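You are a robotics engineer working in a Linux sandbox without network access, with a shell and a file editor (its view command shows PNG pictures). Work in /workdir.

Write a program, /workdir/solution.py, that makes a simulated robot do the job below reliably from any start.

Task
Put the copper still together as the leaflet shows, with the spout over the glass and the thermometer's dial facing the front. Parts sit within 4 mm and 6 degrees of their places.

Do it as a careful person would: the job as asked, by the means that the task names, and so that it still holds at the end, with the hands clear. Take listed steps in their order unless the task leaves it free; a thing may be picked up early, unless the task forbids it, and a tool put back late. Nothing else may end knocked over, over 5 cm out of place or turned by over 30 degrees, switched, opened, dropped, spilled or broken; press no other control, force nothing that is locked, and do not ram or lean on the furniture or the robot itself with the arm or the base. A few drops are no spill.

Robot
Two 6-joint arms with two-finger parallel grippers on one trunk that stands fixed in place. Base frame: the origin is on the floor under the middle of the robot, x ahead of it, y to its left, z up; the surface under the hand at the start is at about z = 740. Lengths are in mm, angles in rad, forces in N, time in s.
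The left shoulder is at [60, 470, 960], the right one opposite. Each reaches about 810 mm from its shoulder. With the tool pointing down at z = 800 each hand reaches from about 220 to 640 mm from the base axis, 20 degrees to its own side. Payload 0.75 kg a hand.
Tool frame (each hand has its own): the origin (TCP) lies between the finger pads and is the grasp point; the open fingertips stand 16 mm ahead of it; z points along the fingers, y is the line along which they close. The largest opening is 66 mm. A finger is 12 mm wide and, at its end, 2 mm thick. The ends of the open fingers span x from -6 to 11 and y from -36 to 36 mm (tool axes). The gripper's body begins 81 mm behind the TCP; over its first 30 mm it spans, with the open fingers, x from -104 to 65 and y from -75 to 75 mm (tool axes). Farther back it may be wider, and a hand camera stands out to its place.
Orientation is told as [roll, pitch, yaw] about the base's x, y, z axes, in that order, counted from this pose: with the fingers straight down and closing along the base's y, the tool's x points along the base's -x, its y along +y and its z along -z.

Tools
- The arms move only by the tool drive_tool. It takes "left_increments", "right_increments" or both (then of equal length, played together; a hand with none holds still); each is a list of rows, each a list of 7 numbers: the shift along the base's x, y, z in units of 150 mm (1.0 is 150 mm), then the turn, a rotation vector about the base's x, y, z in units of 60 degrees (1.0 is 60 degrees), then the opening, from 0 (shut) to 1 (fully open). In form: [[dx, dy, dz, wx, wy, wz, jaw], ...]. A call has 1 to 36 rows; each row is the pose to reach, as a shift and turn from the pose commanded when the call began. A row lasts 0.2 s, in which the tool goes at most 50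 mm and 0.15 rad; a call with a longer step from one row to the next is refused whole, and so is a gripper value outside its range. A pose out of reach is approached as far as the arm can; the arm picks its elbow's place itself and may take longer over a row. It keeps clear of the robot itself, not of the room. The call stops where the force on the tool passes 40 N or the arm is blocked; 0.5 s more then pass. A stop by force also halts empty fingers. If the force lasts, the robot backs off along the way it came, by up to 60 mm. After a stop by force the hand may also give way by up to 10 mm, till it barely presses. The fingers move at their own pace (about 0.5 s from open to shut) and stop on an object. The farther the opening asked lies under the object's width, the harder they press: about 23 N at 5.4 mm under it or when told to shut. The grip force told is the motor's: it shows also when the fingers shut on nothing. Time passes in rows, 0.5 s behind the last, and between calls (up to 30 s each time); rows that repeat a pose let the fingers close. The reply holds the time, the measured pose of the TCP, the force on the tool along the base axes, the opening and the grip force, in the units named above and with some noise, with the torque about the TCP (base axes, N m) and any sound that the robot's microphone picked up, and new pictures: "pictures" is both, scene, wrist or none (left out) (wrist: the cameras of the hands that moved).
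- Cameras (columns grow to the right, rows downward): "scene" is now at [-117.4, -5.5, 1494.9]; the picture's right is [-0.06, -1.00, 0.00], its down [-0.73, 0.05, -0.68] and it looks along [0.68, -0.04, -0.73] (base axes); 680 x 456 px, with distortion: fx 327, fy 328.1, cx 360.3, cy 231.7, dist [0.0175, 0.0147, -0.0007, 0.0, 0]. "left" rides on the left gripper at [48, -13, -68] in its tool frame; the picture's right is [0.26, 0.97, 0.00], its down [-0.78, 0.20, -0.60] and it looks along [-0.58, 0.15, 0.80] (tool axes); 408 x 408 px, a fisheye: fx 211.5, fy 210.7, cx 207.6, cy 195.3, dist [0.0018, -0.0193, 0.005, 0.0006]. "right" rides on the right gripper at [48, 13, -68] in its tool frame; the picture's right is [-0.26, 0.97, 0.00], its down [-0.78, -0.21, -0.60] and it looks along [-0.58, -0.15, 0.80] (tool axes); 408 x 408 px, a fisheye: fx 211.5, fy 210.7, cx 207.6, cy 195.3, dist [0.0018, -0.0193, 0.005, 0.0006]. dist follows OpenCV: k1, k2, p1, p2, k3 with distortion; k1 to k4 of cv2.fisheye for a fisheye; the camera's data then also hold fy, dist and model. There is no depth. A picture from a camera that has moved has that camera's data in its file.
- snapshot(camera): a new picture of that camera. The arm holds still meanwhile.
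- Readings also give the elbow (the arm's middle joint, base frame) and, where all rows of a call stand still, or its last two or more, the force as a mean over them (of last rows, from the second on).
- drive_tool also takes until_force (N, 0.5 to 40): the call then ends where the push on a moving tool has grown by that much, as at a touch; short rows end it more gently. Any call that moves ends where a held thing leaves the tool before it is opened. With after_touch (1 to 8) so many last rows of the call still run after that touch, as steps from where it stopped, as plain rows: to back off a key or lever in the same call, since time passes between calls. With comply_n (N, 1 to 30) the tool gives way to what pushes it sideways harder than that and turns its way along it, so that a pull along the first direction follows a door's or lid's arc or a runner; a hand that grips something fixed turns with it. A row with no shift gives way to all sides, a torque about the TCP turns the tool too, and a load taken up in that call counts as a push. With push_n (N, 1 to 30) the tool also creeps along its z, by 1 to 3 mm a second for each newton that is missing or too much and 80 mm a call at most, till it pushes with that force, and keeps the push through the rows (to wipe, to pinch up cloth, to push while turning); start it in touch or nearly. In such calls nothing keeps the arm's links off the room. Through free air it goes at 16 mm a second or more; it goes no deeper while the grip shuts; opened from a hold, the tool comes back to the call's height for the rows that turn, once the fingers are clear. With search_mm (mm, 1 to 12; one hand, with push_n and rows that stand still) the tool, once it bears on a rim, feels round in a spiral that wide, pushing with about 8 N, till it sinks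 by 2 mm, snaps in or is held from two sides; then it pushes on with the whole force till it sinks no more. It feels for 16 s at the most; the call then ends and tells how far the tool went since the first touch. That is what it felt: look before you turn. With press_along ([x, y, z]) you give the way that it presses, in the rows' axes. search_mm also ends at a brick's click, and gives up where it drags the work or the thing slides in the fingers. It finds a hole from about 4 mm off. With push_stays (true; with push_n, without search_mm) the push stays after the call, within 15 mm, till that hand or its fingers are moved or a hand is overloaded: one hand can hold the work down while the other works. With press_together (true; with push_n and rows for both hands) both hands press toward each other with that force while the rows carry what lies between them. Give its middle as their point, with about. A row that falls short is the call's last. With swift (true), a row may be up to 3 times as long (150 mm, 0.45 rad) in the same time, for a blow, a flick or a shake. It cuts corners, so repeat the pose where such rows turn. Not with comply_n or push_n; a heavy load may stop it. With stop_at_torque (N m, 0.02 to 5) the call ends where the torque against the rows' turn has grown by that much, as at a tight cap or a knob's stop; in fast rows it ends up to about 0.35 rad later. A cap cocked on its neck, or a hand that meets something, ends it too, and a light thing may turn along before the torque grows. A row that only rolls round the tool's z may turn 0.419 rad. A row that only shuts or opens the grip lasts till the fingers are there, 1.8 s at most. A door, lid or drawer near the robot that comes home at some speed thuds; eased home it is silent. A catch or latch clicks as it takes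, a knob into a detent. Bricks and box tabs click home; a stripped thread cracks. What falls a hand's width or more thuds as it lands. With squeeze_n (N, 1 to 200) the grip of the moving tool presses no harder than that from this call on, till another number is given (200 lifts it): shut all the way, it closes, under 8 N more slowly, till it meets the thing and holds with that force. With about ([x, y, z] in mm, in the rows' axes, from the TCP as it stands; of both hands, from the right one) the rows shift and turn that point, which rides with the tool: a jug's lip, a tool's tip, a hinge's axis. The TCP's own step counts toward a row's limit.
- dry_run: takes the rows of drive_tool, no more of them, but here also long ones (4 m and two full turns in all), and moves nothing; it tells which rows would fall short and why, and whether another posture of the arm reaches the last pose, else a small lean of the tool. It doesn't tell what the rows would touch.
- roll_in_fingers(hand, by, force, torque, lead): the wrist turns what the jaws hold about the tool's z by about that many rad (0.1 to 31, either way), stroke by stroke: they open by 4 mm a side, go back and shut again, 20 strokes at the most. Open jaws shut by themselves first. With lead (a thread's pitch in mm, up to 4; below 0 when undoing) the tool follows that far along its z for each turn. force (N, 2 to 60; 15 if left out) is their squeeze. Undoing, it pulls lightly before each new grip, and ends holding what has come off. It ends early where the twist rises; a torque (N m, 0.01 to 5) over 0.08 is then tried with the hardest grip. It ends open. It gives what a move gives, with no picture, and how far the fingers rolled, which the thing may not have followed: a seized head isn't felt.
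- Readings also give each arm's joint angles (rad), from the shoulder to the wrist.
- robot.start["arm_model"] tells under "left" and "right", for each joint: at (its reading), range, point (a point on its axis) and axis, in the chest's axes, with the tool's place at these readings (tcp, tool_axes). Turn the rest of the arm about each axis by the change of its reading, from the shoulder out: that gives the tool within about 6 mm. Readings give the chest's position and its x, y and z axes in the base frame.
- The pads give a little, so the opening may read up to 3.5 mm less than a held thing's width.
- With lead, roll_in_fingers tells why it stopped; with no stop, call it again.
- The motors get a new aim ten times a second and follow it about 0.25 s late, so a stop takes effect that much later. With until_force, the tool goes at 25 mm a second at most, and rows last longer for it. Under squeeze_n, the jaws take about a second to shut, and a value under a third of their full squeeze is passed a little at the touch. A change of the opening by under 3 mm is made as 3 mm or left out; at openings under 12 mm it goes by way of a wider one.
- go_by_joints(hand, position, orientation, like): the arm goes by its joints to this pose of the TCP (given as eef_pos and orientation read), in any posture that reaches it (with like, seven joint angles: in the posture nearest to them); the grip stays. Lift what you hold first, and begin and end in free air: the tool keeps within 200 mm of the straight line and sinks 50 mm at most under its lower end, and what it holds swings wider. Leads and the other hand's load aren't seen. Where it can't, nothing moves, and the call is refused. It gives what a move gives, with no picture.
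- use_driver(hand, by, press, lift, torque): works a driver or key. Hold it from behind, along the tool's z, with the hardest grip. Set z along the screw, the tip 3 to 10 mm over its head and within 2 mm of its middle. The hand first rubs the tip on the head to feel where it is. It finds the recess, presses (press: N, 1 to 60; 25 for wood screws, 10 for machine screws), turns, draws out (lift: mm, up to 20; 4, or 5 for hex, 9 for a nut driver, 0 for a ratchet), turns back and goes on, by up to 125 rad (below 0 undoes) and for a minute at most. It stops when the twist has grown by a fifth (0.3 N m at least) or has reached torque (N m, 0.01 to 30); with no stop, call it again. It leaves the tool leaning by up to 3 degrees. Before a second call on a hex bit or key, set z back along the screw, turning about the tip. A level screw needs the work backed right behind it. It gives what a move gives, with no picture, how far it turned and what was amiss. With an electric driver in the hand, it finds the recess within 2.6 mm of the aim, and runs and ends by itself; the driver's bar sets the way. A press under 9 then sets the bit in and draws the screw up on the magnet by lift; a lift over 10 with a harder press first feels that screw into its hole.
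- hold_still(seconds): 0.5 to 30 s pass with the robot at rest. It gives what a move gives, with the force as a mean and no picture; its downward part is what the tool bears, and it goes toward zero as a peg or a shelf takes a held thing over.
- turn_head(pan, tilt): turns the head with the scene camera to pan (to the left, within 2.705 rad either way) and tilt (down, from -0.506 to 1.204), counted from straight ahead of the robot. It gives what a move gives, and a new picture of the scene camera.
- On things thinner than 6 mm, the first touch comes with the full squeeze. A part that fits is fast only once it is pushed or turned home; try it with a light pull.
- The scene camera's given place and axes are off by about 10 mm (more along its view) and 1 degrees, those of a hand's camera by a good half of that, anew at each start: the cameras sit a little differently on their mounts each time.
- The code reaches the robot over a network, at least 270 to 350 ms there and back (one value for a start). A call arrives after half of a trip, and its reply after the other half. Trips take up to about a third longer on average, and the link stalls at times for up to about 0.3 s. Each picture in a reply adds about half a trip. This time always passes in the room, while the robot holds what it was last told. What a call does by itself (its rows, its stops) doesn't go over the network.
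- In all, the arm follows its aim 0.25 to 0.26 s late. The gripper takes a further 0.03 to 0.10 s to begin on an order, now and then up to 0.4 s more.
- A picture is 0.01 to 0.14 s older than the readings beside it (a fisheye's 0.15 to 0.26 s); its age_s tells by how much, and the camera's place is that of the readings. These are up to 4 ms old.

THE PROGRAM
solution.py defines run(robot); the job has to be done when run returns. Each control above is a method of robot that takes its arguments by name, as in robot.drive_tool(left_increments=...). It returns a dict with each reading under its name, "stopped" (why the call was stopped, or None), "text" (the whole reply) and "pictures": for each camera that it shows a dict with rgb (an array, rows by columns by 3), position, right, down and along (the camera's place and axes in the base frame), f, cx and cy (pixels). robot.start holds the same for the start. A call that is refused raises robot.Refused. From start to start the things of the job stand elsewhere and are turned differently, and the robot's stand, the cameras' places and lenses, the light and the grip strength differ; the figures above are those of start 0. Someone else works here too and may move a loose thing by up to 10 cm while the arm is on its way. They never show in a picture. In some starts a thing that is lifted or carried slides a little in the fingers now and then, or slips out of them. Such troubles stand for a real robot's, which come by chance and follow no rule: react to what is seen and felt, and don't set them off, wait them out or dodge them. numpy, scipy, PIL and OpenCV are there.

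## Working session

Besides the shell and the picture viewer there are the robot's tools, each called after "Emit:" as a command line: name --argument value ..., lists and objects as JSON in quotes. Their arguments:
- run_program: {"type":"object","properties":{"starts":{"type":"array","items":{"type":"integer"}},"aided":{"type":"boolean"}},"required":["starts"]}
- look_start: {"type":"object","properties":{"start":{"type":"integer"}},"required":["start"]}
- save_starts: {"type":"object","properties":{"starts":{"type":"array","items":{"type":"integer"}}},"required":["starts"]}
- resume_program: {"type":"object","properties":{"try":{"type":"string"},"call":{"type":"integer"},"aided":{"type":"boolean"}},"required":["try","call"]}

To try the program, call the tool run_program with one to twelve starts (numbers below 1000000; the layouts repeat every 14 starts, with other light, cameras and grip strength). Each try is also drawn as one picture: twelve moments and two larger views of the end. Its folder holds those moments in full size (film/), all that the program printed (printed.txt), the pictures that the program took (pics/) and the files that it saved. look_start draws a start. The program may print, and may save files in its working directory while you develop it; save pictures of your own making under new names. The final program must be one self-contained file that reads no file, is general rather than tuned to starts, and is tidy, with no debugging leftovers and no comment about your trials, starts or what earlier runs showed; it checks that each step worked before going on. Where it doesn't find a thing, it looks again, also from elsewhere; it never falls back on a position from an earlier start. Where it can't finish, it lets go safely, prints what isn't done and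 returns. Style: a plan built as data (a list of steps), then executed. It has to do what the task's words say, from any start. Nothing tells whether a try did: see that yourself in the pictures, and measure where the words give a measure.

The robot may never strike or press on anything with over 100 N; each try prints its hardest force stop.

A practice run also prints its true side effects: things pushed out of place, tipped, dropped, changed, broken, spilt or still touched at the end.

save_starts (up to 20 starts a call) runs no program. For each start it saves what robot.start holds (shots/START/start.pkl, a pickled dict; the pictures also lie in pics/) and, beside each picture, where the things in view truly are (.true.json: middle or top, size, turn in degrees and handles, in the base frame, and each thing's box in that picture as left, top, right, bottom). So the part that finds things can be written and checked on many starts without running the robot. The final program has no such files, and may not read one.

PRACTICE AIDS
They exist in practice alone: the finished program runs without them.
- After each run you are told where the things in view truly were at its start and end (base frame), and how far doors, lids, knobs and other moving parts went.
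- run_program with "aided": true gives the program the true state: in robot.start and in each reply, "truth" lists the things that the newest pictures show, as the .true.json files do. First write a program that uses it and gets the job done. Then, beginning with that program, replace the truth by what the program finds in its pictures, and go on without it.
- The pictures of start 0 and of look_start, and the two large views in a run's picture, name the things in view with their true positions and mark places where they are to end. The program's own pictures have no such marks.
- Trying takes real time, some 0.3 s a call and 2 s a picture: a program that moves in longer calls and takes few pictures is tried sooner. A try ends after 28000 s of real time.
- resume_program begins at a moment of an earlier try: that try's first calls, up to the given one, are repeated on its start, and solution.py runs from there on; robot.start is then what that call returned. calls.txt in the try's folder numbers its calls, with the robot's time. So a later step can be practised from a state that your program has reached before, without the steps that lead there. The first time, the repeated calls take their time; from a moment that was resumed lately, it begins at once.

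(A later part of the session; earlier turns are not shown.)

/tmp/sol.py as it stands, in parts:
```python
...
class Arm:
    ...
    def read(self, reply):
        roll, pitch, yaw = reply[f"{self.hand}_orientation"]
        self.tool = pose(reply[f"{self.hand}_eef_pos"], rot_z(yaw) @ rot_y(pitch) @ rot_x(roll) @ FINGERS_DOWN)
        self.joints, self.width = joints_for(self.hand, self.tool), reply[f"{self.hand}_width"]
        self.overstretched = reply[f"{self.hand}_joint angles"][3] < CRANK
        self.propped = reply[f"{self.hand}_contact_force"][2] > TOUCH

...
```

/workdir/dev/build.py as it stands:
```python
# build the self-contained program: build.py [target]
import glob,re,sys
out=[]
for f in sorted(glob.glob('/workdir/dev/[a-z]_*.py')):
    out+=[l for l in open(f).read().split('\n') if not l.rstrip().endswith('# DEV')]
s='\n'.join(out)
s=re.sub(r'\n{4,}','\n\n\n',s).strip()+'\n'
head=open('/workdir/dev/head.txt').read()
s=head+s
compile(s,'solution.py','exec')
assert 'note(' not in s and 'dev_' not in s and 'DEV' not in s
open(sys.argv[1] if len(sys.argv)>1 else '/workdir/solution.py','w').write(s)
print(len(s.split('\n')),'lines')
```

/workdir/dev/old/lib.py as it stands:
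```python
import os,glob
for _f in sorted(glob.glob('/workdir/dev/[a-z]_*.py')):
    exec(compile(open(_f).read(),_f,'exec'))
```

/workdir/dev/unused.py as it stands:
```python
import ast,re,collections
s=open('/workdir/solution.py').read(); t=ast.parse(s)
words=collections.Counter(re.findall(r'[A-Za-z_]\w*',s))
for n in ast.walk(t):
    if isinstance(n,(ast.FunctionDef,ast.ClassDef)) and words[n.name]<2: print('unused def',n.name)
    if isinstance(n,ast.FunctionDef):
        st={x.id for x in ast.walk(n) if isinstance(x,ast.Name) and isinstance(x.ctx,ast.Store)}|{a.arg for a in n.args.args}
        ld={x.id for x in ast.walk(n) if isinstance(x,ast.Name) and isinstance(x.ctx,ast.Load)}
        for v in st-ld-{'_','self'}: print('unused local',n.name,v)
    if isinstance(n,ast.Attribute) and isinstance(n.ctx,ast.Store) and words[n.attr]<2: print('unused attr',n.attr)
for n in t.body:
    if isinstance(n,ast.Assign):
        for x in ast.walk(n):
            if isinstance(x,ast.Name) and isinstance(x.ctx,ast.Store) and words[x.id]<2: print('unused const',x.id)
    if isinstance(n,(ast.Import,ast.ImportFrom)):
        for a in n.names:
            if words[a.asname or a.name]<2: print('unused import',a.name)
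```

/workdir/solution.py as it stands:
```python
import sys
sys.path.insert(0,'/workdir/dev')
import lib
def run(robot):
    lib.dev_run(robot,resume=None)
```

```bash
cd /workdir; grep -B10 -A6 STOP runs/037_start205/out.txt | cut -c1-220 | head -60
```

```text
    to 14 [0. 0. 0.] off [-2.3  4.2  8.5] [2.7, -1.7, -0.6] 
   #63 c160 l pot 0.76/0.4v30 base 0.77/0.2 buck 0.92/0.2v19 pot -
    to 14 [0. 0. 0.] off [-2.6  1.8 12. ] [-0.1, -0.2, -0.5] 
   #64 c162 l pot 0.75/0.1v27 base 0.80/0.3 buck 0.91/0.3v20 pot -
    to 14 [0. 0. 0.] off [-2.7  1.3 10.8] [2.8, -2.8, -1.8] 
   #65 c164 l pot 0.74/0.1v24 base 0.78/0.4 buck 0.91/0.2v21 pot -
    to 14 [0. 0. 0.] off [-2.3  2.6 10.6] [-9.3, 8.0, -4.3] 
   #66 c166 l pot 0.74/1.5v27 base 0.80/0.2 buck 0.89/0.2v16 pot -
    to -3.0 [0. 0. 0.] off [-0.8  1.7 -0.3] [5.2, -5.3, 10.1] 
    centre 2.73 [ 1.2 -0.2 -0. ] 
STOP left stopped in row 4 (left hand): the force on the tool passed its limit at 40 N (the readings are from after the stop); the commanded pose is now the measured one []
   #67 c168 l pot 0.72/1.8v28 base 0.82/0.7 pot -
    to 4.0 [ 1.2 -0.2 -0. ] off [-1.3  1.6  0.5] [-0.4, 1.3, -1.1] 
   #68 c170 l pot 0.77/1.0v28 base 0.75/0.3 buck 0.92/0.4v14 pot -
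    to -3.0 [ 1.2 -0.2 -0. ] off [ 3.5 -2.6  6.1] [-7.2, 8.1, -3.1] 
    centre 3.32 [ 1.2 -0.2 -0. ] 
   #69 c172 l pot 0.77/0.5v24 base 0.78/0.3 buck 0.92/0.3v18 pot -
--
  plan head: left cost 2.4 of 2.4 (direct 2.4) width 21 swivel 0 tilt 24
   #72 c180 l left 0.94/0.5 base 0.49/0.5 head 0.76/0.8 POT! 0.30/0.3 head -
    approach 28: off 51.6 mm 0.6 deg [  0.5  -0.6 -51.6]
   #73 c182 l left 0.94/0.5 head 0.79/0.5 base 0.61/0.4 POT! 0.05/0.1 head -
    approach 0: off 28.1 mm 0.3 deg [ -0.   -0.3 -28.1]
   #74 c184 l left 0.91/0.5 head 0.73/0.3 base 0.69/0.4 POT! 0.08/0.3 head -
    approach 0: off 0.7 mm 0.4 deg [-0.3 -0.4  0.6]
    closed: width 21.8 of 21, grip off [-0.4  0.   1.3 -0.   0.1  0. ]
   #75 c187 l head 0.77/0.3 head -
  to base [-85.   0. 134.] 170
STOP left stopped in row 13 (left hand): the held thing left the tool; the commanded pose is now the measured one []
HITCH the head has slipped out of the fingers 
STEP c188 t532 put the head in its place unsure: ['head']
   #76 c191 l left 0.90/0.4 base 0.60/0.5 pot 0.62/0.8v4 hold 0.83/0.2 triv 0.37/0.2 pipe 0.64/0.4v10 buck 0.42/0.5~v-2 head -
    confirm head: seen True moved 68.5 155.2 settled True -
      jump head 0.34 1.9 -> 0.69 [-13.2  -0.6   3.5  -3.6  21.9  -0.1]
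   #77 c193 l left 0.91/0.4 head 0.69/4.0 base 0.86/0.1 head -
```

```bash
cd /workdir; python dev/build.py; python dev/unused.py; wc -l solution.py; python -c "import ast;ast.parse(open('solution.py').read())"; grep -n "open(\|pickle\|truth\|DEV" solution.py | head
```

```text
2531 lines
unused def __len__
2530 solution.py
```

```bash
cd /workdir; grep -n "def centre" -A62 solution.py; sed -n '/#66 c166/,/plan head/p' runs/037_start205/out.txt | cut -c1-200; ls runs/037_start205; grep -n "^16[4-9]\|^17[0-4]" runs/037_start205/calls.txt | cut -c1-300
```

```text
1274:    def centre(self, name):
1275-        return carry(self.place(name), KIT[name].shape.centre)
1276-
1277-    def lowest(self, name):
1278-        return carry(self.place(name), KIT[name].coarse)[:, 2].min()
1279-
1280-    def held(self, hand):
1281-        return next((name for name in self.parts() if self.frames.parent[name] == hand), None)
1282-
1283-    def sync(self, hand):
1284-        joints = self.arms[hand].joints
1285-        self.frames.fade(hand, np.exp(-np.abs(joints - self.synced[hand]).max() / 0.4), SWAY)
1286-        self.synced[hand] = joints
1287-        for k, angle in enumerate(joints):
1288-            self.frames.given[f"{hand} joint {k}"] = link(k, angle)
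1289-
1290-    def calibration(self, hand):
1291-        """What lies before and behind the nominal arm, and the offsets of its joints."""
1292-        own = self.frames.own
1293-        before = self.place(f"{hand} stand") @ pose(-SHOULDER[hand])
1294-        behind = pose(FINGERS_AT) @ own[f"{hand} flange"] @ own[hand]
1295-        return before, behind, np.array([rot_log(own[f"{hand} joint {k}"][:3, :3]).sum() for k in range(6)])
1296-
1297-    def joints_for(self, hand, grippers):
1298-        before, behind, offsets = self.calibration(hand)
1299-        return joints_for(hand, inverse(before) @ grippers @ inverse(behind)) - offsets
1300-
1301-    def grippers_at(self, hand, path):
1302-        before, behind, offsets = self.calibration(hand)
1303-        return before @ tool_at(hand, path + offsets) @ behind
1304-
1305-    def shape(self, name):
1306-        return jaws(round(4 * self.arms[name].width) / 4) if name in HANDS else KIT[name].shape
1307-
1308-    def bodies(self, eye, but=None):
1309-        """The posed shapes that may show in a camera."""
1310-        bodies = [(self.shape(name), self.place(name)) for name in (*self.parts(), *HANDS) if name != but]
1311-        return bodies + [(PLATFORM, np.eye(4))] + [(PALM, self.place(hand)) for hand in HANDS if eye != f"{hand} camera"]
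1312-
1313-    def obstacles(self, but=None):
1314-        things = [(KIT[name].shape, self.place(name)) for name in self.parts() if name != but]
1315-        return things + [(PLATFORM, np.eye(4))]
1316-
1317-    def snapshot(self, camera):
1318-        reply = self.robot.snapshot(camera=camera)
1319-        picture = Picture(reply["pictures"][camera])
1320-        picture.eye, picture.seen, picture.missed, self.picture = f"{camera} camera", {}, set(), picture
1321-        if camera in HANDS:
1322-            self.arms[camera].joints = joints_for(camera, picture.told @ inverse(self.mounts[camera]))
1323-            self.sync(camera)
1324-        else:
1325-            self.frames.given[picture.eye] = picture.told
1326-        return picture
1327-
1328-    def fit(self, picture, name, looseness=0.0, start=None):
1329-        cov = self.frames.spread(name, picture.eye) + looseness
1330-        others = self.bodies(picture.eye, name)
1331-        return Fit(picture, self.place(picture.eye), self.shape(name), others, self.place(name), cov, start)
1332-
1333-    def accept(self, picture, name, fit):
1334-        self.frames.update(name, picture.eye, inverse(self.place(picture.eye)) @ fit.place, fit.weight, fit.pull)
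1335-        picture.seen[name] = fit
1336-        if name == "thermometer" and picture.fisheye:
--
2293:    def centre(self, hand, station):
2294-        """Shifts a part within its play toward its place on the base, so that the offsets of the parts don't add up.
2295-        A part in a deep hole slides there; one in a shallow seat is raised a little and set down anew."""
2296-        world, name = self.world, self.world.held(hand)
2297-        heights = (0.0,) if station.entry > DEEP else (4.0, -PRESS)
2298-        for attempt in range(2 + len(heights)):
2299-            aside = within_play(world.place(station.parent) @ station.local, station.place(world))
2300-            off = station.miss(world, shifted(world.place(name), -aside))[0]
2301-            if off < 1.3 + 0.2 * attempt or not within_reach(world, hand, self.holding(hand, station, heights[0], aside), 1):
2302-                break
2303-            for height in heights:
2304-                self.steer(hand, station, height, aside, 4.0, False)
2305-
2306-    def ease(self, hand, station):
2307-        """Stands a part that is loose in its hole upright on its foot, so that nothing tips it when it is let go."""
2308-        self.world.arms[hand].set_jaws(0, LIGHT_SQUEEZE)
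2309-        for attempt in range(8):
2310-            if not within_reach(self.world, hand, self.holding(hand, station, -REST), 1):
2311-                break
2312-            sideways, high = self.steer(hand, station, -REST, 0.0, 4.0, False)
2313-            if sideways < 0.6 + 0.1 * attempt and high < 0.8 + 0.2 * attempt:
2314-                break
2315-
2316-    def let_go(self, hand, station):
2317-        """Opens the fingers, backs off and sees how the part has settled."""
2318-        world, arm, name = self.world, self.world.arms[hand], self.world.held(hand)
2319-        if station.loose:
2320-            arm.set_jaws(opening_for(arm.width + 2, TAKING), LIGHT_SQUEEZE)
2321-        else:
2322-            arm.set_jaws(opening_for(arm.width + 2, LEAVING))
2323-        self.seatings[name] += station.parent == "base"
2324-        place, goal = world.place(name), station.place(world)
2325-        aside = within_play(place, goal, PLAY if station.entry else np.inf)
2326-        place = pose(goal[:3, 3] + aside, turn_onto(place[:3, :3] @ goal[2, :3], UP) @ place[:3, :3])
2327-        cov = on_table(KIT[name], place, 1.2, 1.5) + variance(0.3, 2.5 if name == "thermometer" else 0.8)
2328-        world.frames.put(name, station.parent, inverse(world.place(station.parent)) @ place, cov)
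2329-        self.nudge(hand, backed(world.place(hand)), 8.0)
2330-        world.jostle(*station.near)
2331-        if name not in world.look(hand, name, *station.near) or station.loose or KIT[name].telltale and not world.turn_shows(name):
2332-            world.doubt(name)
2333-
2334-    def turn_in_place(self, name, goal):
2335-        """Turns a part that stands loose in its hole toward the goal, and stands it up. Come what may, it is left in the hole."""
2336-        world, plan = self.world, Moves(self.world, name).twist(goal)
2337-        if plan is None:
2338-            world.doubt(name)
2339-            raise Hitch(f"no hand can turn the {name}")
2340-        (hand, *choice), stations = plan
2341-        self.take(name, hand, *choice)
2342-        try:
2343-            self.watch(hand, *goal.near)
2344-            grippers = [self.holding(hand, station, 1.0) for station in stations]
2345-            if not all(within_reach(world, hand, gripper) for gripper in grippers):
2346-                raise Hitch(f"the {hand} arm can't reach far enough to turn the {name}")
2347-            self.glide(hand, grippers, 10.0, False)
2348-            self.watch(hand, *goal.near)
2349-            self.ease(hand, stations[-1])
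2350-        finally:
2351-            if world.held(hand):
2352-                self.let_go(hand, stations[-1])
2353-
2354-    def bring(self, name, goals, stopovers=list):
2355-        """Moves a part to one of its goals or to a stopover on the way there, or else makes room for a grip."""
   #66 c166 l pot 0.74/1.5v27 base 0.80/0.2 buck 0.89/0.2v16 pot -
    to -3.0 [0. 0. 0.] off [-0.8  1.7 -0.3] [5.2, -5.3, 10.1] 
    centre 2.73 [ 1.2 -0.2 -0. ] 
STOP left stopped in row 4 (left hand): the force on the tool passed its limit at 40 N (the readings are from after the stop); the commanded pose is now the measured one []
   #67 c168 l pot 0.72/1.8v28 base 0.82/0.7 pot -
    to 4.0 [ 1.2 -0.2 -0. ] off [-1.3  1.6  0.5] [-0.4, 1.3, -1.1] 
   #68 c170 l pot 0.77/1.0v28 base 0.75/0.3 buck 0.92/0.4v14 pot -
    to -3.0 [ 1.2 -0.2 -0. ] off [ 3.5 -2.6  6.1] [-7.2, 8.1, -3.1] 
    centre 3.32 [ 1.2 -0.2 -0. ] 
   #69 c172 l pot 0.77/0.5v24 base 0.78/0.3 buck 0.92/0.3v18 pot -
    to 4.0 [ 1.2 -0.2 -0. ] off [ 2.6 -0.8  6.7] [-2.5, 3.6, -5.1] 
   #70 c174 l pot 0.73/1.2v24 base 0.79/0.2 pot -
    to -3.0 [ 1.2 -0.2 -0. ] off [ 0.7 -1.5 -0.3] [2.4, -1.5, 0.8] 
    centre 1.38 [ 1.2 -0.2 -0. ] 
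    opened 
   #71 c177 l left 0.86/0.5 base 0.83/0.6 pot 0.72/0.4v19 buck 0.77/0.3v17 hold 0.82/1.3 pot -
    released 
  check head 504.3 -133.9 mm tilt 0.2 turn 0.0 
STEP c177 t505 put the head in its place unsure: []
  check head 504.3 -133.9 mm tilt 0.2 turn 0.0 
  plan head: left cost 2.4 of 2.4 (direct 2.4) width 21 swivel 0 tilt 24
c000.pkl
c035.pkl
c103.pkl
c125.pkl
c177.pkl
c188.pkl
c203.pkl
c219.pkl
c234.pkl
c263.pkl
c293.pkl
c314.pkl
c348.pkl
c382.pkl
c407.pkl
c431.pkl
c459.pkl
c483.pkl
c507.pkl
c513.pkl
calls.txt
film
film.png
out.txt
pics
printed.txt
raw.pkl
solution.py
start.pkl
v001.jpg
v005.jpg
v006.jpg
v007.jpg
v011.jpg
v012.jpg
v013.jpg
v014.jpg
v015.jpg
v016.jpg
v017.jpg
v018.jpg
v019.jpg
v020.jpg
v021.jpg
v022.jpg
v023.jpg
v024.jpg
v025.jpg
v026.jpg
v027.jpg
v028.jpg
v029.jpg
v030.jpg
v031.jpg
v032.jpg
v033.jpg
v034.jpg
v035.jpg
v036.jpg
v037.jpg
v038.jpg
v039.jpg
v040.jpg
v041.jpg
v042.jpg
v043.jpg
v044.jpg
v045.jpg
v046.jpg
v047.jpg
v048.jpg
v049.jpg
v050.jpg
v051.jpg
v052.jpg
v053.jpg
v054.jpg
v055.jpg
v056.jpg
v057.jpg
v058.jpg
v059.jpg
v060.jpg
v061.jpg
v062.jpg
v063.jpg
v064.jpg
v065.jpg
v066.jpg
v067.jpg
v068.jpg
v069.jpg
v070.jpg
v071.jpg
v072.jpg
v073.jpg
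v074.jpg
v075.jpg
v076.jpg
v077.jpg
v078.jpg
v079.jpg
v080.jpg
v081.jpg
v082.jpg
v083.jpg
v084.jpg
v085.jpg
v086.jpg
v087.jpg
v088.jpg
v089.jpg
v090.jpg
v091.jpg
v092.jpg
v093.jpg
v094.jpg
v095.jpg
v096.jpg
v097.jpg
v098.jpg
v099.jpg
v100.jpg
v101.jpg
v102.jpg
v103.jpg
v104.jpg
v105.jpg
v106.jpg
v107.jpg
v108.jpg
v109.jpg
v110.jpg
v111.jpg
v112.jpg
v113.jpg
v114.jpg
v115.jpg
v116.jpg
v117.jpg
v118.jpg
v119.jpg
v120.jpg
v121.jpg
v122.jpg
v123.jpg
v124.jpg
v125.jpg
v126.jpg
v127.jpg
v128.jpg
v129.jpg
v130.jpg
v131.jpg
v132.jpg
v133.jpg
v134.jpg
v135.jpg
v136.jpg
v137.jpg
v138.jpg
v139.jpg
v140.jpg
v141.jpg
v142.jpg
v143.jpg
v144.jpg
v145.jpg
v146.jpg
v147.jpg
v148.jpg
v149.jpg
v150.jpg
v151.jpg
v152.jpg
v153.jpg
v154.jpg
v155.jpg
v156.jpg
v157.jpg
v158.jpg
v159.jpg
v160.jpg
v161.jpg
v162.jpg
v163.jpg
v164.jpg
v165.jpg
v166.jpg
v167.jpg
v168.jpg
v169.jpg
v170.jpg
v171.jpg
v172.jpg
v173.jpg
v174.jpg
v175.jpg
v176.jpg
v177.jpg
v178.jpg
v179.jpg
v180.jpg
v181.jpg
v182.jpg
v183.jpg
v184.jpg
v185.jpg
v186.jpg
v187.jpg
v188.jpg
v189.jpg
v190.jpg
v191.jpg
v192.jpg
v193.jpg
v194.jpg
v195.jpg
v196.jpg
v197.jpg
v198.jpg
v199.jpg
v200.jpg
w001.pkl
w002.pkl
w003.pkl
w004.pkl
w005.pkl
w006.pkl
w007.pkl
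w008.pkl
w009.pkl
w010.pkl
w011.pkl
w012.pkl
w013.pkl
w014.pkl
w015.pkl
w016.pkl
w017.pkl
w018.pkl
w019.pkl
w020.pkl
w021.pkl
w022.pkl
w023.pkl
w024.pkl
w025.pkl
w026.pkl
w027.pkl
w028.pkl
w029.pkl
w030.pkl
w031.pkl
w032.pkl
w033.pkl
w034.pkl
w035.pkl
w036.pkl
w037.pkl
w038.pkl
w039.pkl
w040.pkl
w041.pkl
w042.pkl
w043.pkl
w044.pkl
w045.pkl
w046.pkl
w047.pkl
w048.pkl
w049.pkl
w050.pkl
w051.pkl
w052.pkl
w053.pkl
w054.pkl
w055.pkl
w056.pkl
w057.pkl
w058.pkl
w059.pkl
w060.pkl
w061.pkl
w062.pkl
w063.pkl
w064.pkl
w065.pkl
w066.pkl
w067.pkl
w068.pkl
w069.pkl
w070.pkl
w071.pkl
w072.pkl
w073.pkl
w074.pkl
w075.pkl
w076.pkl
w077.pkl
w078.pkl
w079.pkl
w080.pkl
w081.pkl
w082.pkl
w083.pkl
w084.pkl
w085.pkl
w086.pkl
w087.pkl
w088.pkl
w089.pkl
w090.pkl
w091.pkl
w092.pkl
w093.pkl
w094.pkl
w095.pkl
w096.pkl
w097.pkl
w098.pkl
w099.pkl
w100.pkl
w101.pkl
w102.pkl
w103.pkl
w104.pkl
w105.pkl
w106.pkl
w107.pkl
w108.pkl
w109.pkl
w110.pkl
w111.pkl
w112.pkl
w113.pkl
w114.pkl
w115.pkl
w116.pkl
w117.pkl
w118.pkl
w119.pkl
w120.pkl
w121.pkl
w122.pkl
w123.pkl
w124.pkl
w125.pkl
w126.pkl
w127.pkl
w128.pkl
w129.pkl
w130.pkl
w131.pkl
w132.pkl
w133.pkl
w134.pkl
w135.pkl
w136.pkl
w137.pkl
w138.pkl
w139.pkl
w140.pkl
w141.pkl
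w142.pkl
w143.pkl
w144.pkl
w145.pkl
w146.pkl
w147.pkl
w148.pkl
w149.pkl
w150.pkl
w151.pkl
w152.pkl
w153.pkl
w154.pkl
w155.pkl
w156.pkl
w157.pkl
w158.pkl
w159.pkl
w160.pkl
w161.pkl
w162.pkl
w163.pkl
w164.pkl
w165.pkl
w166.pkl
w167.pkl
w168.pkl
w169.pkl
w170.pkl
w171.pkl
w172.pkl
w173.pkl
w174.pkl
w175.pkl
w176.pkl
w177.pkl
w178.pkl
w179.pkl
w180.pkl
w181.pkl
w182.pkl
w183.pkl
w184.pkl
w185.pkl
w186.pkl
w187.pkl
w188.pkl
w189.pkl
w190.pkl
w191.pkl
w192.pkl
w193.pkl
w194.pkl
w195.pkl
w196.pkl
w197.pkl
w198.pkl
w199.pkl
w200.pkl
164:164 487.1 s snapshot
165:165 490.0 s drive_tool
166:166 490.4 s snapshot
167:167 492.5 s drive_tool
168:168 492.9 s snapshot
169:169 495.0 s drive_tool
170:170 495.4 s snapshot
171:171 497.5 s drive_tool
172:172 497.9 s snapshot
173:173 500.1 s drive_tool
174:174 500.6 s snapshot
```

```bash
cd /workdir; cp solution.py dev/fallback_038.py.txt; head -c 1500 solution.py
```

```text
"""Puts the copper still together as its leaflet shows.

The parts are found by fitting models of their shapes to the edges in the pictures. One Kalman filter keeps the poses
of the parts, the cameras and the arms' errors. PLAN, at the end of the file, lists the steps; each is tried until the
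pictures show that it is done.
"""

import collections
import functools
import itertools

import cv2
import numpy as np
from scipy.interpolate import CubicSpline
from scipy.ndimage import distance_transform_edt
from scipy.spatial import ConvexHull
from scipy.spatial.transform import Rotation

DEG = np.pi / 180
UP = np.array([0.0, 0.0, 1.0])
TABLE_Z = 740.0
HANDS = ("left", "right")


# ---------------------------------------------------------------- rigid motions


def unit(v):
    v = np.asarray(v, float)
    return v / (np.linalg.norm(v, axis=-1, keepdims=True) + 1e-12)


def around(angle, radius=1.0, z=0.0):
    return np.array([radius * np.cos(angle), radius * np.sin(angle), z])


def rot_x(a):
    c, s = np.cos(a), np.sin(a)
    return np.array([[1, 0, 0], [0, c, -s], [0, s, c]])


def rot_y(a):
    c, s = np.cos(a), np.sin(a)
    return np.array([[c, 0, s], [0, 1, 0], [-s, 0, c]])


def rot_z(a):
    c, s = np.cos(a), np.sin(a)
    return np.array([[c, -s, 0], [s, c, 0], [0, 0, 1]])


def rot_exp(w):
    return cv2.Rodrigues(np.array(w, float))[0]


def rot_log(rot):
    return Rotation.from_matrix(rot).as_rotvec()


def turn_onto(a, b):
    """The least turn that takes the directi
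```

Emit:
run_program --starts '[217,218,219,220,221,222,223,224,225,226,227,228]'

```text
start 217: the program ran to its end; ended at 952 s after 355 calls; force stops 0; side effects: none; picture: runs/038_start217/film.png
truly, at the start (base frame, mm): still base middle [423.0, -60.0, 779.0], turned -160.0 degrees; spirit burner middle [532.0, 132.0, 758.0], turned 132.0 degrees; iron trivet middle [651.0, 236.0, 769.0], turned -66.0 degrees; copper pot middle [407.0, 306.0, 784.0], turned 17.0 degrees; onion head middle [737.0, 382.0, 779.0], turned -173.0 degrees; tasting glass middle [471.0, -509.0, 764.0], turned -43.0 degrees; cooling bucket middle [493.0, -321.0, 792.0], turned 8.0 degrees; swan neck pipe middle [670.0, -310.0, 799.0], turned -108.0 degrees; dial thermometer middle [633.0, -477.0, 746.0], turned -32.0 degrees
truly, at the end (base frame, mm): still base middle [423.0, -60.0, 779.0], turned -160.0 degrees; spirit burner middle [503.0, -31.0, 774.0], turned 82.0 degrees; iron trivet middle [503.0, -27.0, 777.0], turned -40.0 degrees; copper pot middle [502.0, -30.0, 842.0], turned -160.0 degrees; onion head middle [502.0, -31.0, 913.0], turned 166.0 degrees; tasting glass middle [301.0, -106.0, 780.0], turned -34.0 degrees; cooling bucket middle [352.0, -87.0, 864.0], turned -159.0 degrees; swan neck pipe middle [436.0, -56.0, 951.0], turned -159.0 degrees; dial thermometer middle [473.0, -42.0, 1011.0], turned -158.0 degrees

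start 218: the program ran to its end; ended at 830 s after 321 calls; force stops 0; side effects: none; picture: runs/038_start218/film.png
truly, at the start (base frame, mm): still base middle [377.0, 28.0, 779.0], turned -2.0 degrees; spirit burner middle [432.0, 461.0, 758.0], turned -178.0 degrees; iron trivet middle [679.0, 289.0, 769.0], turned 89.0 degrees; copper pot middle [440.0, 310.0, 784.0], turned -10.0 degrees; onion head middle [649.0, 513.0, 779.0], turned -146.0 degrees; tasting glass middle [544.0, -252.0, 764.0], turned -9.0 degrees; cooling bucket middle [484.0, -152.0, 792.0], turned -5.0 degrees; swan neck pipe middle [650.0, -186.0, 799.0], turned -91.0 degrees; dial thermometer middle [642.0, -344.0, 766.0], turned -40.0 degrees; pipe holder middle [650.0, -213.0, 770.0], turned -91.0 degrees
truly, at the end (base frame, mm): still base middle [377.0, 28.0, 779.0], turned -2.0 degrees; iron trivet middle [291.0, 33.0, 777.0], turned -2.0 degrees; copper pot middle [292.0, 30.0, 842.0], turned 179.0 degrees; onion head middle [292.0, 30.0, 913.0], turned -157.0 degrees; tasting glass middle [508.0, 25.0, 780.0], turned -84.0 degrees; cooling bucket middle [452.0, 27.0, 864.0], turned -1.0 degrees; swan neck pipe middle [362.0, 29.0, 951.0], turned -1.0 degrees; dial thermometer middle [323.0, 30.0, 1011.0], turned -1.0 degrees
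While trying to put the bucket in its place: the bucket has slipped out of the fingers

start 219: the program ran to its end; ended at 852 s after 319 calls; force stops 0; side effects: none; picture: runs/038_start219/film.png
truly, at the start (base frame, mm): still base middle [451.0, -3.0, 779.0], turned -151.0 degrees; spirit burner middle [714.0, 337.0, 758.0], turned -85.0 degrees; iron trivet middle [607.0, 231.0, 769.0], turned 2.0 degrees; copper pot middle [388.0, 275.0, 784.0], turned 6.0 degrees; onion head middle [404.0, 523.0, 779.0], turned -28.0 degrees; tasting glass middle [517.0, -371.0, 764.0], turned -89.0 degrees; cooling bucket middle [323.0, -254.0, 792.0], turned 135.0 degrees; swan neck pipe middle [626.0, -294.0, 799.0], turned -107.0 degrees; dial thermometer middle [642.0, -468.0, 746.0], turned -52.0 degrees; pipe holder middle [618.0, -321.0, 770.0], turned -107.0 degrees
truly, at the end (base frame, mm): still base middle [451.0, -3.0, 779.0], turned -151.0 degrees; iron trivet middle [527.0, 42.0, 777.0], turned -31.0 degrees; copper pot middle [525.0, 38.0, 842.0], turned -152.0 degrees; onion head middle [525.0, 38.0, 913.0], turned -4.0 degrees; tasting glass middle [335.0, -65.0, 780.0], turned 119.0 degrees; cooling bucket middle [383.0, -38.0, 864.0], turned -153.0 degrees; swan neck pipe middle [463.0, 4.0, 951.0], turned -152.0 degrees; dial thermometer middle [498.0, 23.0, 1011.0], turned -153.0 degrees
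While trying to put the pot in its place: the pot isn't where it was

start 220: the program ran to its end; ended at 916 s after 393 calls; force stops 0; side effects: none; picture: runs/038_start220/film.png
truly, at the start (base frame, mm): still base middle [470.0, -5.0, 779.0], turned 0.0 degrees; spirit burner middle [348.0, 368.0, 758.0], turned 48.0 degrees; iron trivet middle [646.0, 315.0, 769.0], turned 52.0 degrees; copper pot middle [410.0, 226.0, 784.0], turned 147.0 degrees; onion head middle [618.0, 483.0, 779.0], turned 138.0 degrees; tasting glass middle [515.0, -407.0, 764.0], turned -67.0 degrees; cooling bucket middle [399.0, -285.0, 792.0], turned -12.0 degrees; swan neck pipe middle [594.0, -256.0, 799.0], turned -86.0 degrees; dial thermometer middle [650.0, -432.0, 746.0], turned -5.0 degrees; pipe holder middle [596.0, -283.0, 770.0], turned -86.0 degrees
truly, at the end (base frame, mm): still base middle [470.0, -5.0, 779.0], turned 0.0 degrees; iron trivet middle [385.0, -2.0, 777.0], turned 0.0 degrees; copper pot middle [386.0, -5.0, 842.0], turned 0.0 degrees; onion head middle [385.0, -6.0, 913.0], turned -174.0 degrees; tasting glass middle [602.0, -6.0, 780.0], turned -159.0 degrees; cooling bucket middle [546.0, -6.0, 864.0], turned -1.0 degrees; swan neck pipe middle [456.0, -5.0, 951.0], turned 0.0 degrees; dial thermometer middle [416.0, -5.0, 1011.0], turned 0.0 degrees

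start 221: the program ran to its end; ended at 809 s after 333 calls; force stops 0; side effects: none; picture: runs/038_start221/film.png
truly, at the start (base frame, mm): still base middle [351.0, -121.0, 779.0], turned -76.0 degrees; spirit burner middle [514.0, 487.0, 758.0], turned -113.0 degrees; iron trivet middle [626.0, 106.0, 769.0], turned 35.0 degrees; copper pot middle [356.0, 269.0, 784.0], turned 166.0 degrees; onion head middle [510.0, 298.0, 779.0], turned -175.0 degrees; tasting glass middle [376.0, -435.0, 764.0], turned -107.0 degrees; cooling bucket middle [628.0, -50.0, 792.0], turned -10.0 degrees; swan neck pipe middle [611.0, -232.0, 799.0], turned -108.0 degrees; dial thermometer middle [524.0, -476.0, 753.0], turned -107.0 degrees; pipe holder middle [602.0, -258.0, 770.0], turned -108.0 degrees
truly, at the end (base frame, mm): still base middle [351.0, -121.0, 779.0], turned -76.0 degrees; iron trivet middle [334.0, -36.0, 777.0], turned -76.0 degrees; copper pot middle [330.0, -37.0, 842.0], turned 104.0 degrees; onion head middle [331.0, -38.0, 913.0], turned 118.0 degrees; tasting glass middle [383.0, -249.0, 780.0], turned -144.0 degrees; cooling bucket middle [369.0, -194.0, 864.0], turned -76.0 degrees; swan neck pipe middle [349.0, -106.0, 951.0], turned -76.0 degrees; dial thermometer middle [340.0, -66.0, 1011.0], turned -76.0 degrees

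start 222: the program ran to its end; ended at 1019 s after 450 calls; force stops 0; side effects: none; picture: runs/038_start222/film.png
truly, at the start (base frame, mm): still base middle [395.0, -114.0, 779.0], turned -59.0 degrees; spirit burner middle [449.0, 331.0, 758.0], turned 42.0 degrees; iron trivet middle [589.0, 178.0, 769.0], turned 26.0 degrees; copper pot middle [383.0, 198.0, 784.0], turned -14.0 degrees; onion head middle [613.0, 396.0, 779.0], turned 125.0 degrees; tasting glass middle [443.0, -387.0, 764.0], turned -40.0 degrees; cooling bucket middle [736.0, -341.0, 792.0], turned -62.0 degrees; swan neck pipe middle [593.0, -219.0, 799.0], turned -91.0 degrees; dial thermometer middle [660.0, -306.0, 746.0], turned -45.0 degrees
truly, at the end (base frame, mm): still base middle [395.0, -114.0, 779.0], turned -59.0 degrees; iron trivet middle [347.0, -40.0, 777.0], turned 61.0 degrees; copper pot middle [350.0, -42.0, 842.0], turned 122.0 degrees; onion head middle [350.0, -41.0, 913.0], turned 5.0 degrees; tasting glass middle [462.0, -226.0, 780.0], turned -98.0 degrees; cooling bucket middle [434.0, -178.0, 864.0], turned -60.0 degrees; swan neck pipe middle [386.0, -101.0, 951.0], turned -58.0 degrees; dial thermometer middle [365.0, -68.0, 1011.0], turned -59.0 degrees

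start 223: the program ran to its end; ended at 708 s after 293 calls; force stops 0; side effects: none; picture: runs/038_start223/film.png
truly, at the start (base frame, mm): still base middle [346.0, -73.0, 779.0], turned -98.0 degrees; spirit burner middle [652.0, -91.0, 758.0], turned 1.0 degrees; iron trivet middle [618.0, 169.0, 769.0], turned -124.0 degrees; copper pot middle [329.0, 238.0, 784.0], turned -24.0 degrees; onion head middle [513.0, 339.0, 779.0], turned 96.0 degrees; tasting glass middle [457.0, -424.0, 764.0], turned -114.0 degrees; cooling bucket middle [311.0, -387.0, 792.0], turned 17.0 degrees; swan neck pipe middle [654.0, -253.0, 799.0], turned -104.0 degrees; dial thermometer middle [626.0, -415.0, 766.0], turned -131.0 degrees; pipe holder middle [647.0, -280.0, 770.0], turned -104.0 degrees
truly, at the end (base frame, mm): still base middle [347.0, -71.0, 779.0], turned -98.0 degrees; iron trivet middle [362.0, 14.0, 777.0], turned -98.0 degrees; copper pot middle [359.0, 14.0, 842.0], turned 82.0 degrees; onion head middle [359.0, 15.0, 913.0], turned 11.0 degrees; tasting glass middle [328.0, -201.0, 780.0], turned -172.0 degrees; cooling bucket middle [336.0, -145.0, 864.0], turned -99.0 degrees; swan neck pipe middle [350.0, -55.0, 951.0], turned -98.0 degrees; dial thermometer middle [356.0, -14.0, 1011.0], turned -98.0 degrees

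start 224: the program ran to its end; ended at 1185 s after 494 calls; force stops 0; side effects: none; picture: runs/038_start224/film.png
truly, at the start (base frame, mm): still base middle [359.0, -82.0, 779.0], turned 87.0 degrees; spirit burner middle [326.0, 295.0, 758.0], turned 93.0 degrees; iron trivet middle [711.0, 192.0, 769.0], turned -51.0 degrees; copper pot middle [454.0, 178.0, 784.0], turned 4.0 degrees; onion head middle [617.0, 353.0, 779.0], turned -132.0 degrees; tasting glass middle [383.0, -504.0, 764.0], turned 141.0 degrees; cooling bucket middle [442.0, -356.0, 792.0], turned -63.0 degrees; swan neck pipe middle [643.0, -277.0, 799.0], turned -85.0 degrees; dial thermometer middle [799.0, -394.0, 753.0], turned 160.0 degrees; pipe holder middle [645.0, -305.0, 770.0], turned -85.0 degrees
truly, at the end (base frame, mm): still base middle [359.0, -82.0, 779.0], turned 86.0 degrees; spirit burner middle [354.0, -166.0, 774.0], turned -161.0 degrees; iron trivet middle [351.0, -167.0, 777.0], turned 86.0 degrees; copper pot middle [354.0, -167.0, 842.0], turned -94.0 degrees; onion head middle [355.0, -166.0, 913.0], turned 84.0 degrees; tasting glass middle [367.0, 50.0, 780.0], turned 22.0 degrees; cooling bucket middle [363.0, -6.0, 864.0], turned 88.0 degrees; swan neck pipe middle [360.0, -96.0, 951.0], turned 87.0 degrees; dial thermometer middle [357.0, -137.0, 1011.0], turned 87.0 degrees

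start 225: the program ran to its end; ended at 760 s after 320 calls; force stops 0; side effects: none; picture: runs/038_start225/film.png
truly, at the start (base frame, mm): still base middle [458.0, 39.0, 779.0], turned -27.0 degrees; spirit burner middle [593.0, 364.0, 758.0], turned 80.0 degrees; iron trivet middle [751.0, 337.0, 769.0], turned -134.0 degrees; copper pot middle [462.0, 324.0, 784.0], turned -177.0 degrees; onion head middle [564.0, 474.0, 779.0], turned -2.0 degrees; tasting glass middle [419.0, -256.0, 764.0], turned -95.0 degrees; cooling bucket middle [747.0, -346.0, 792.0], turned -67.0 degrees; swan neck pipe middle [614.0, -245.0, 799.0], turned -92.0 degrees; dial thermometer middle [610.0, -367.0, 778.0], turned -92.0 degrees
truly, at the end (base frame, mm): still base middle [459.0, 39.0, 779.0], turned -27.0 degrees; iron trivet middle [386.0, 75.0, 777.0], turned -147.0 degrees; copper pot middle [383.0, 76.0, 842.0], turned 153.0 degrees; onion head middle [383.0, 76.0, 913.0], turned 91.0 degrees; tasting glass middle [577.0, -20.0, 780.0], turned 144.0 degrees; cooling bucket middle [527.0, 4.0, 864.0], turned -27.0 degrees; swan neck pipe middle [446.0, 45.0, 951.0], turned -27.0 degrees; dial thermometer middle [411.0, 64.0, 1011.0], turned -27.0 degrees

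start 226: the program ran to its end; ended at 909 s after 372 calls; force stops 0; side effects: none; picture: runs/038_start226/film.png
truly, at the start (base frame, mm): still base middle [452.0, -56.0, 779.0], turned 0.0 degrees; spirit burner middle [623.0, 147.0, 758.0], turned 140.0 degrees; iron trivet middle [526.0, 309.0, 769.0], turned 143.0 degrees; copper pot middle [322.0, 326.0, 784.0], turned -116.0 degrees; onion head middle [725.0, 322.0, 779.0], turned -59.0 degrees; tasting glass middle [404.0, -383.0, 764.0], turned -124.0 degrees; cooling bucket middle [445.0, -262.0, 792.0], turned 70.0 degrees; swan neck pipe middle [635.0, -257.0, 799.0], turned -80.0 degrees; dial thermometer middle [706.0, -367.0, 766.0], turned -138.0 degrees; pipe holder middle [640.0, -284.0, 770.0], turned -80.0 degrees
truly, at the end (base frame, mm): still base middle [453.0, -57.0, 779.0], turned 1.0 degrees; iron trivet middle [365.0, -61.0, 777.0], turned 121.0 degrees; copper pot middle [366.0, -60.0, 842.0], turned 0.0 degrees; onion head middle [367.0, -60.0, 913.0], turned -77.0 degrees; tasting glass middle [584.0, -56.0, 780.0], turned 149.0 degrees; cooling bucket middle [527.0, -57.0, 864.0], turned 0.0 degrees; swan neck pipe middle [438.0, -58.0, 951.0], turned 1.0 degrees; dial thermometer middle [398.0, -59.0, 1011.0], turned 1.0 degrees

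start 227: the program ran to its end; ended at 1157 s after 433 calls; force stops 0; side effects: none; picture: runs/038_start227/film.png
truly, at the start (base frame, mm): still base middle [481.0, 89.0, 779.0], turned 161.0 degrees; spirit burner middle [552.0, 271.0, 758.0], turned -162.0 degrees; iron trivet middle [581.0, 391.0, 769.0], turned 95.0 degrees; copper pot middle [315.0, 359.0, 784.0], turned -61.0 degrees; onion head middle [756.0, 501.0, 779.0], turned 84.0 degrees; tasting glass middle [500.0, -302.0, 764.0], turned -58.0 degrees; cooling bucket middle [457.0, -133.0, 792.0], turned 96.0 degrees; swan neck pipe middle [613.0, -203.0, 799.0], turned -93.0 degrees; dial thermometer middle [597.0, -479.0, 753.0], turned 87.0 degrees; pipe holder middle [612.0, -230.0, 770.0], turned -93.0 degrees
truly, at the end (base frame, mm): still base middle [481.0, 89.0, 779.0], turned 161.0 degrees; spirit burner middle [562.0, 60.0, 774.0], turned 140.0 degrees; iron trivet middle [561.0, 58.0, 777.0], turned 161.0 degrees; copper pot middle [562.0, 61.0, 842.0], turned 161.0 degrees; onion head middle [562.0, 62.0, 913.0], turned 37.0 degrees; tasting glass middle [358.0, 131.0, 780.0], turned -167.0 degrees; cooling bucket middle [409.0, 113.0, 864.0], turned 161.0 degrees; swan neck pipe middle [496.0, 83.0, 951.0], turned 162.0 degrees; dial thermometer middle [534.0, 70.0, 1011.0], turned 160.0 degrees
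While trying to put the pot in its place: the pot isn't where it was

start 228: the program ran to its end; ended at 1068 s after 423 calls; force stops 0; side effects: none; picture: runs/038_start228/film.png
truly, at the start (base frame, mm): still base middle [446.0, -23.0, 779.0], turned 174.0 degrees; spirit burner middle [780.0, 299.0, 758.0], turned -91.0 degrees; iron trivet middle [656.0, 232.0, 769.0], turned -97.0 degrees; copper pot middle [482.0, 225.0, 784.0], turned -13.0 degrees; onion head middle [517.0, 395.0, 779.0], turned -128.0 degrees; tasting glass middle [539.0, -379.0, 764.0], turned -66.0 degrees; cooling bucket middle [516.0, -262.0, 792.0], turned 109.0 degrees; swan neck pipe middle [657.0, -292.0, 799.0], turned -92.0 degrees; dial thermometer middle [610.0, -480.0, 746.0], turned -95.0 degrees; pipe holder middle [656.0, -320.0, 770.0], turned -92.0 degrees
truly, at the end (base frame, mm): still base middle [446.0, -23.0, 779.0], turned 174.0 degrees; spirit burner middle [531.0, -32.0, 774.0], turned -146.0 degrees; iron trivet middle [532.0, -29.0, 777.0], turned -66.0 degrees; copper pot middle [530.0, -30.0, 842.0], turned -5.0 degrees; onion head middle [530.0, -31.0, 913.0], turned -63.0 degrees; tasting glass middle [315.0, -9.0, 780.0], turned -113.0 degrees; cooling bucket middle [371.0, -17.0, 864.0], turned 174.0 degrees; swan neck pipe middle [460.0, -25.0, 951.0], turned 175.0 degrees; dial thermometer middle [499.0, -28.0, 1011.0], turned 175.0 degrees
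```

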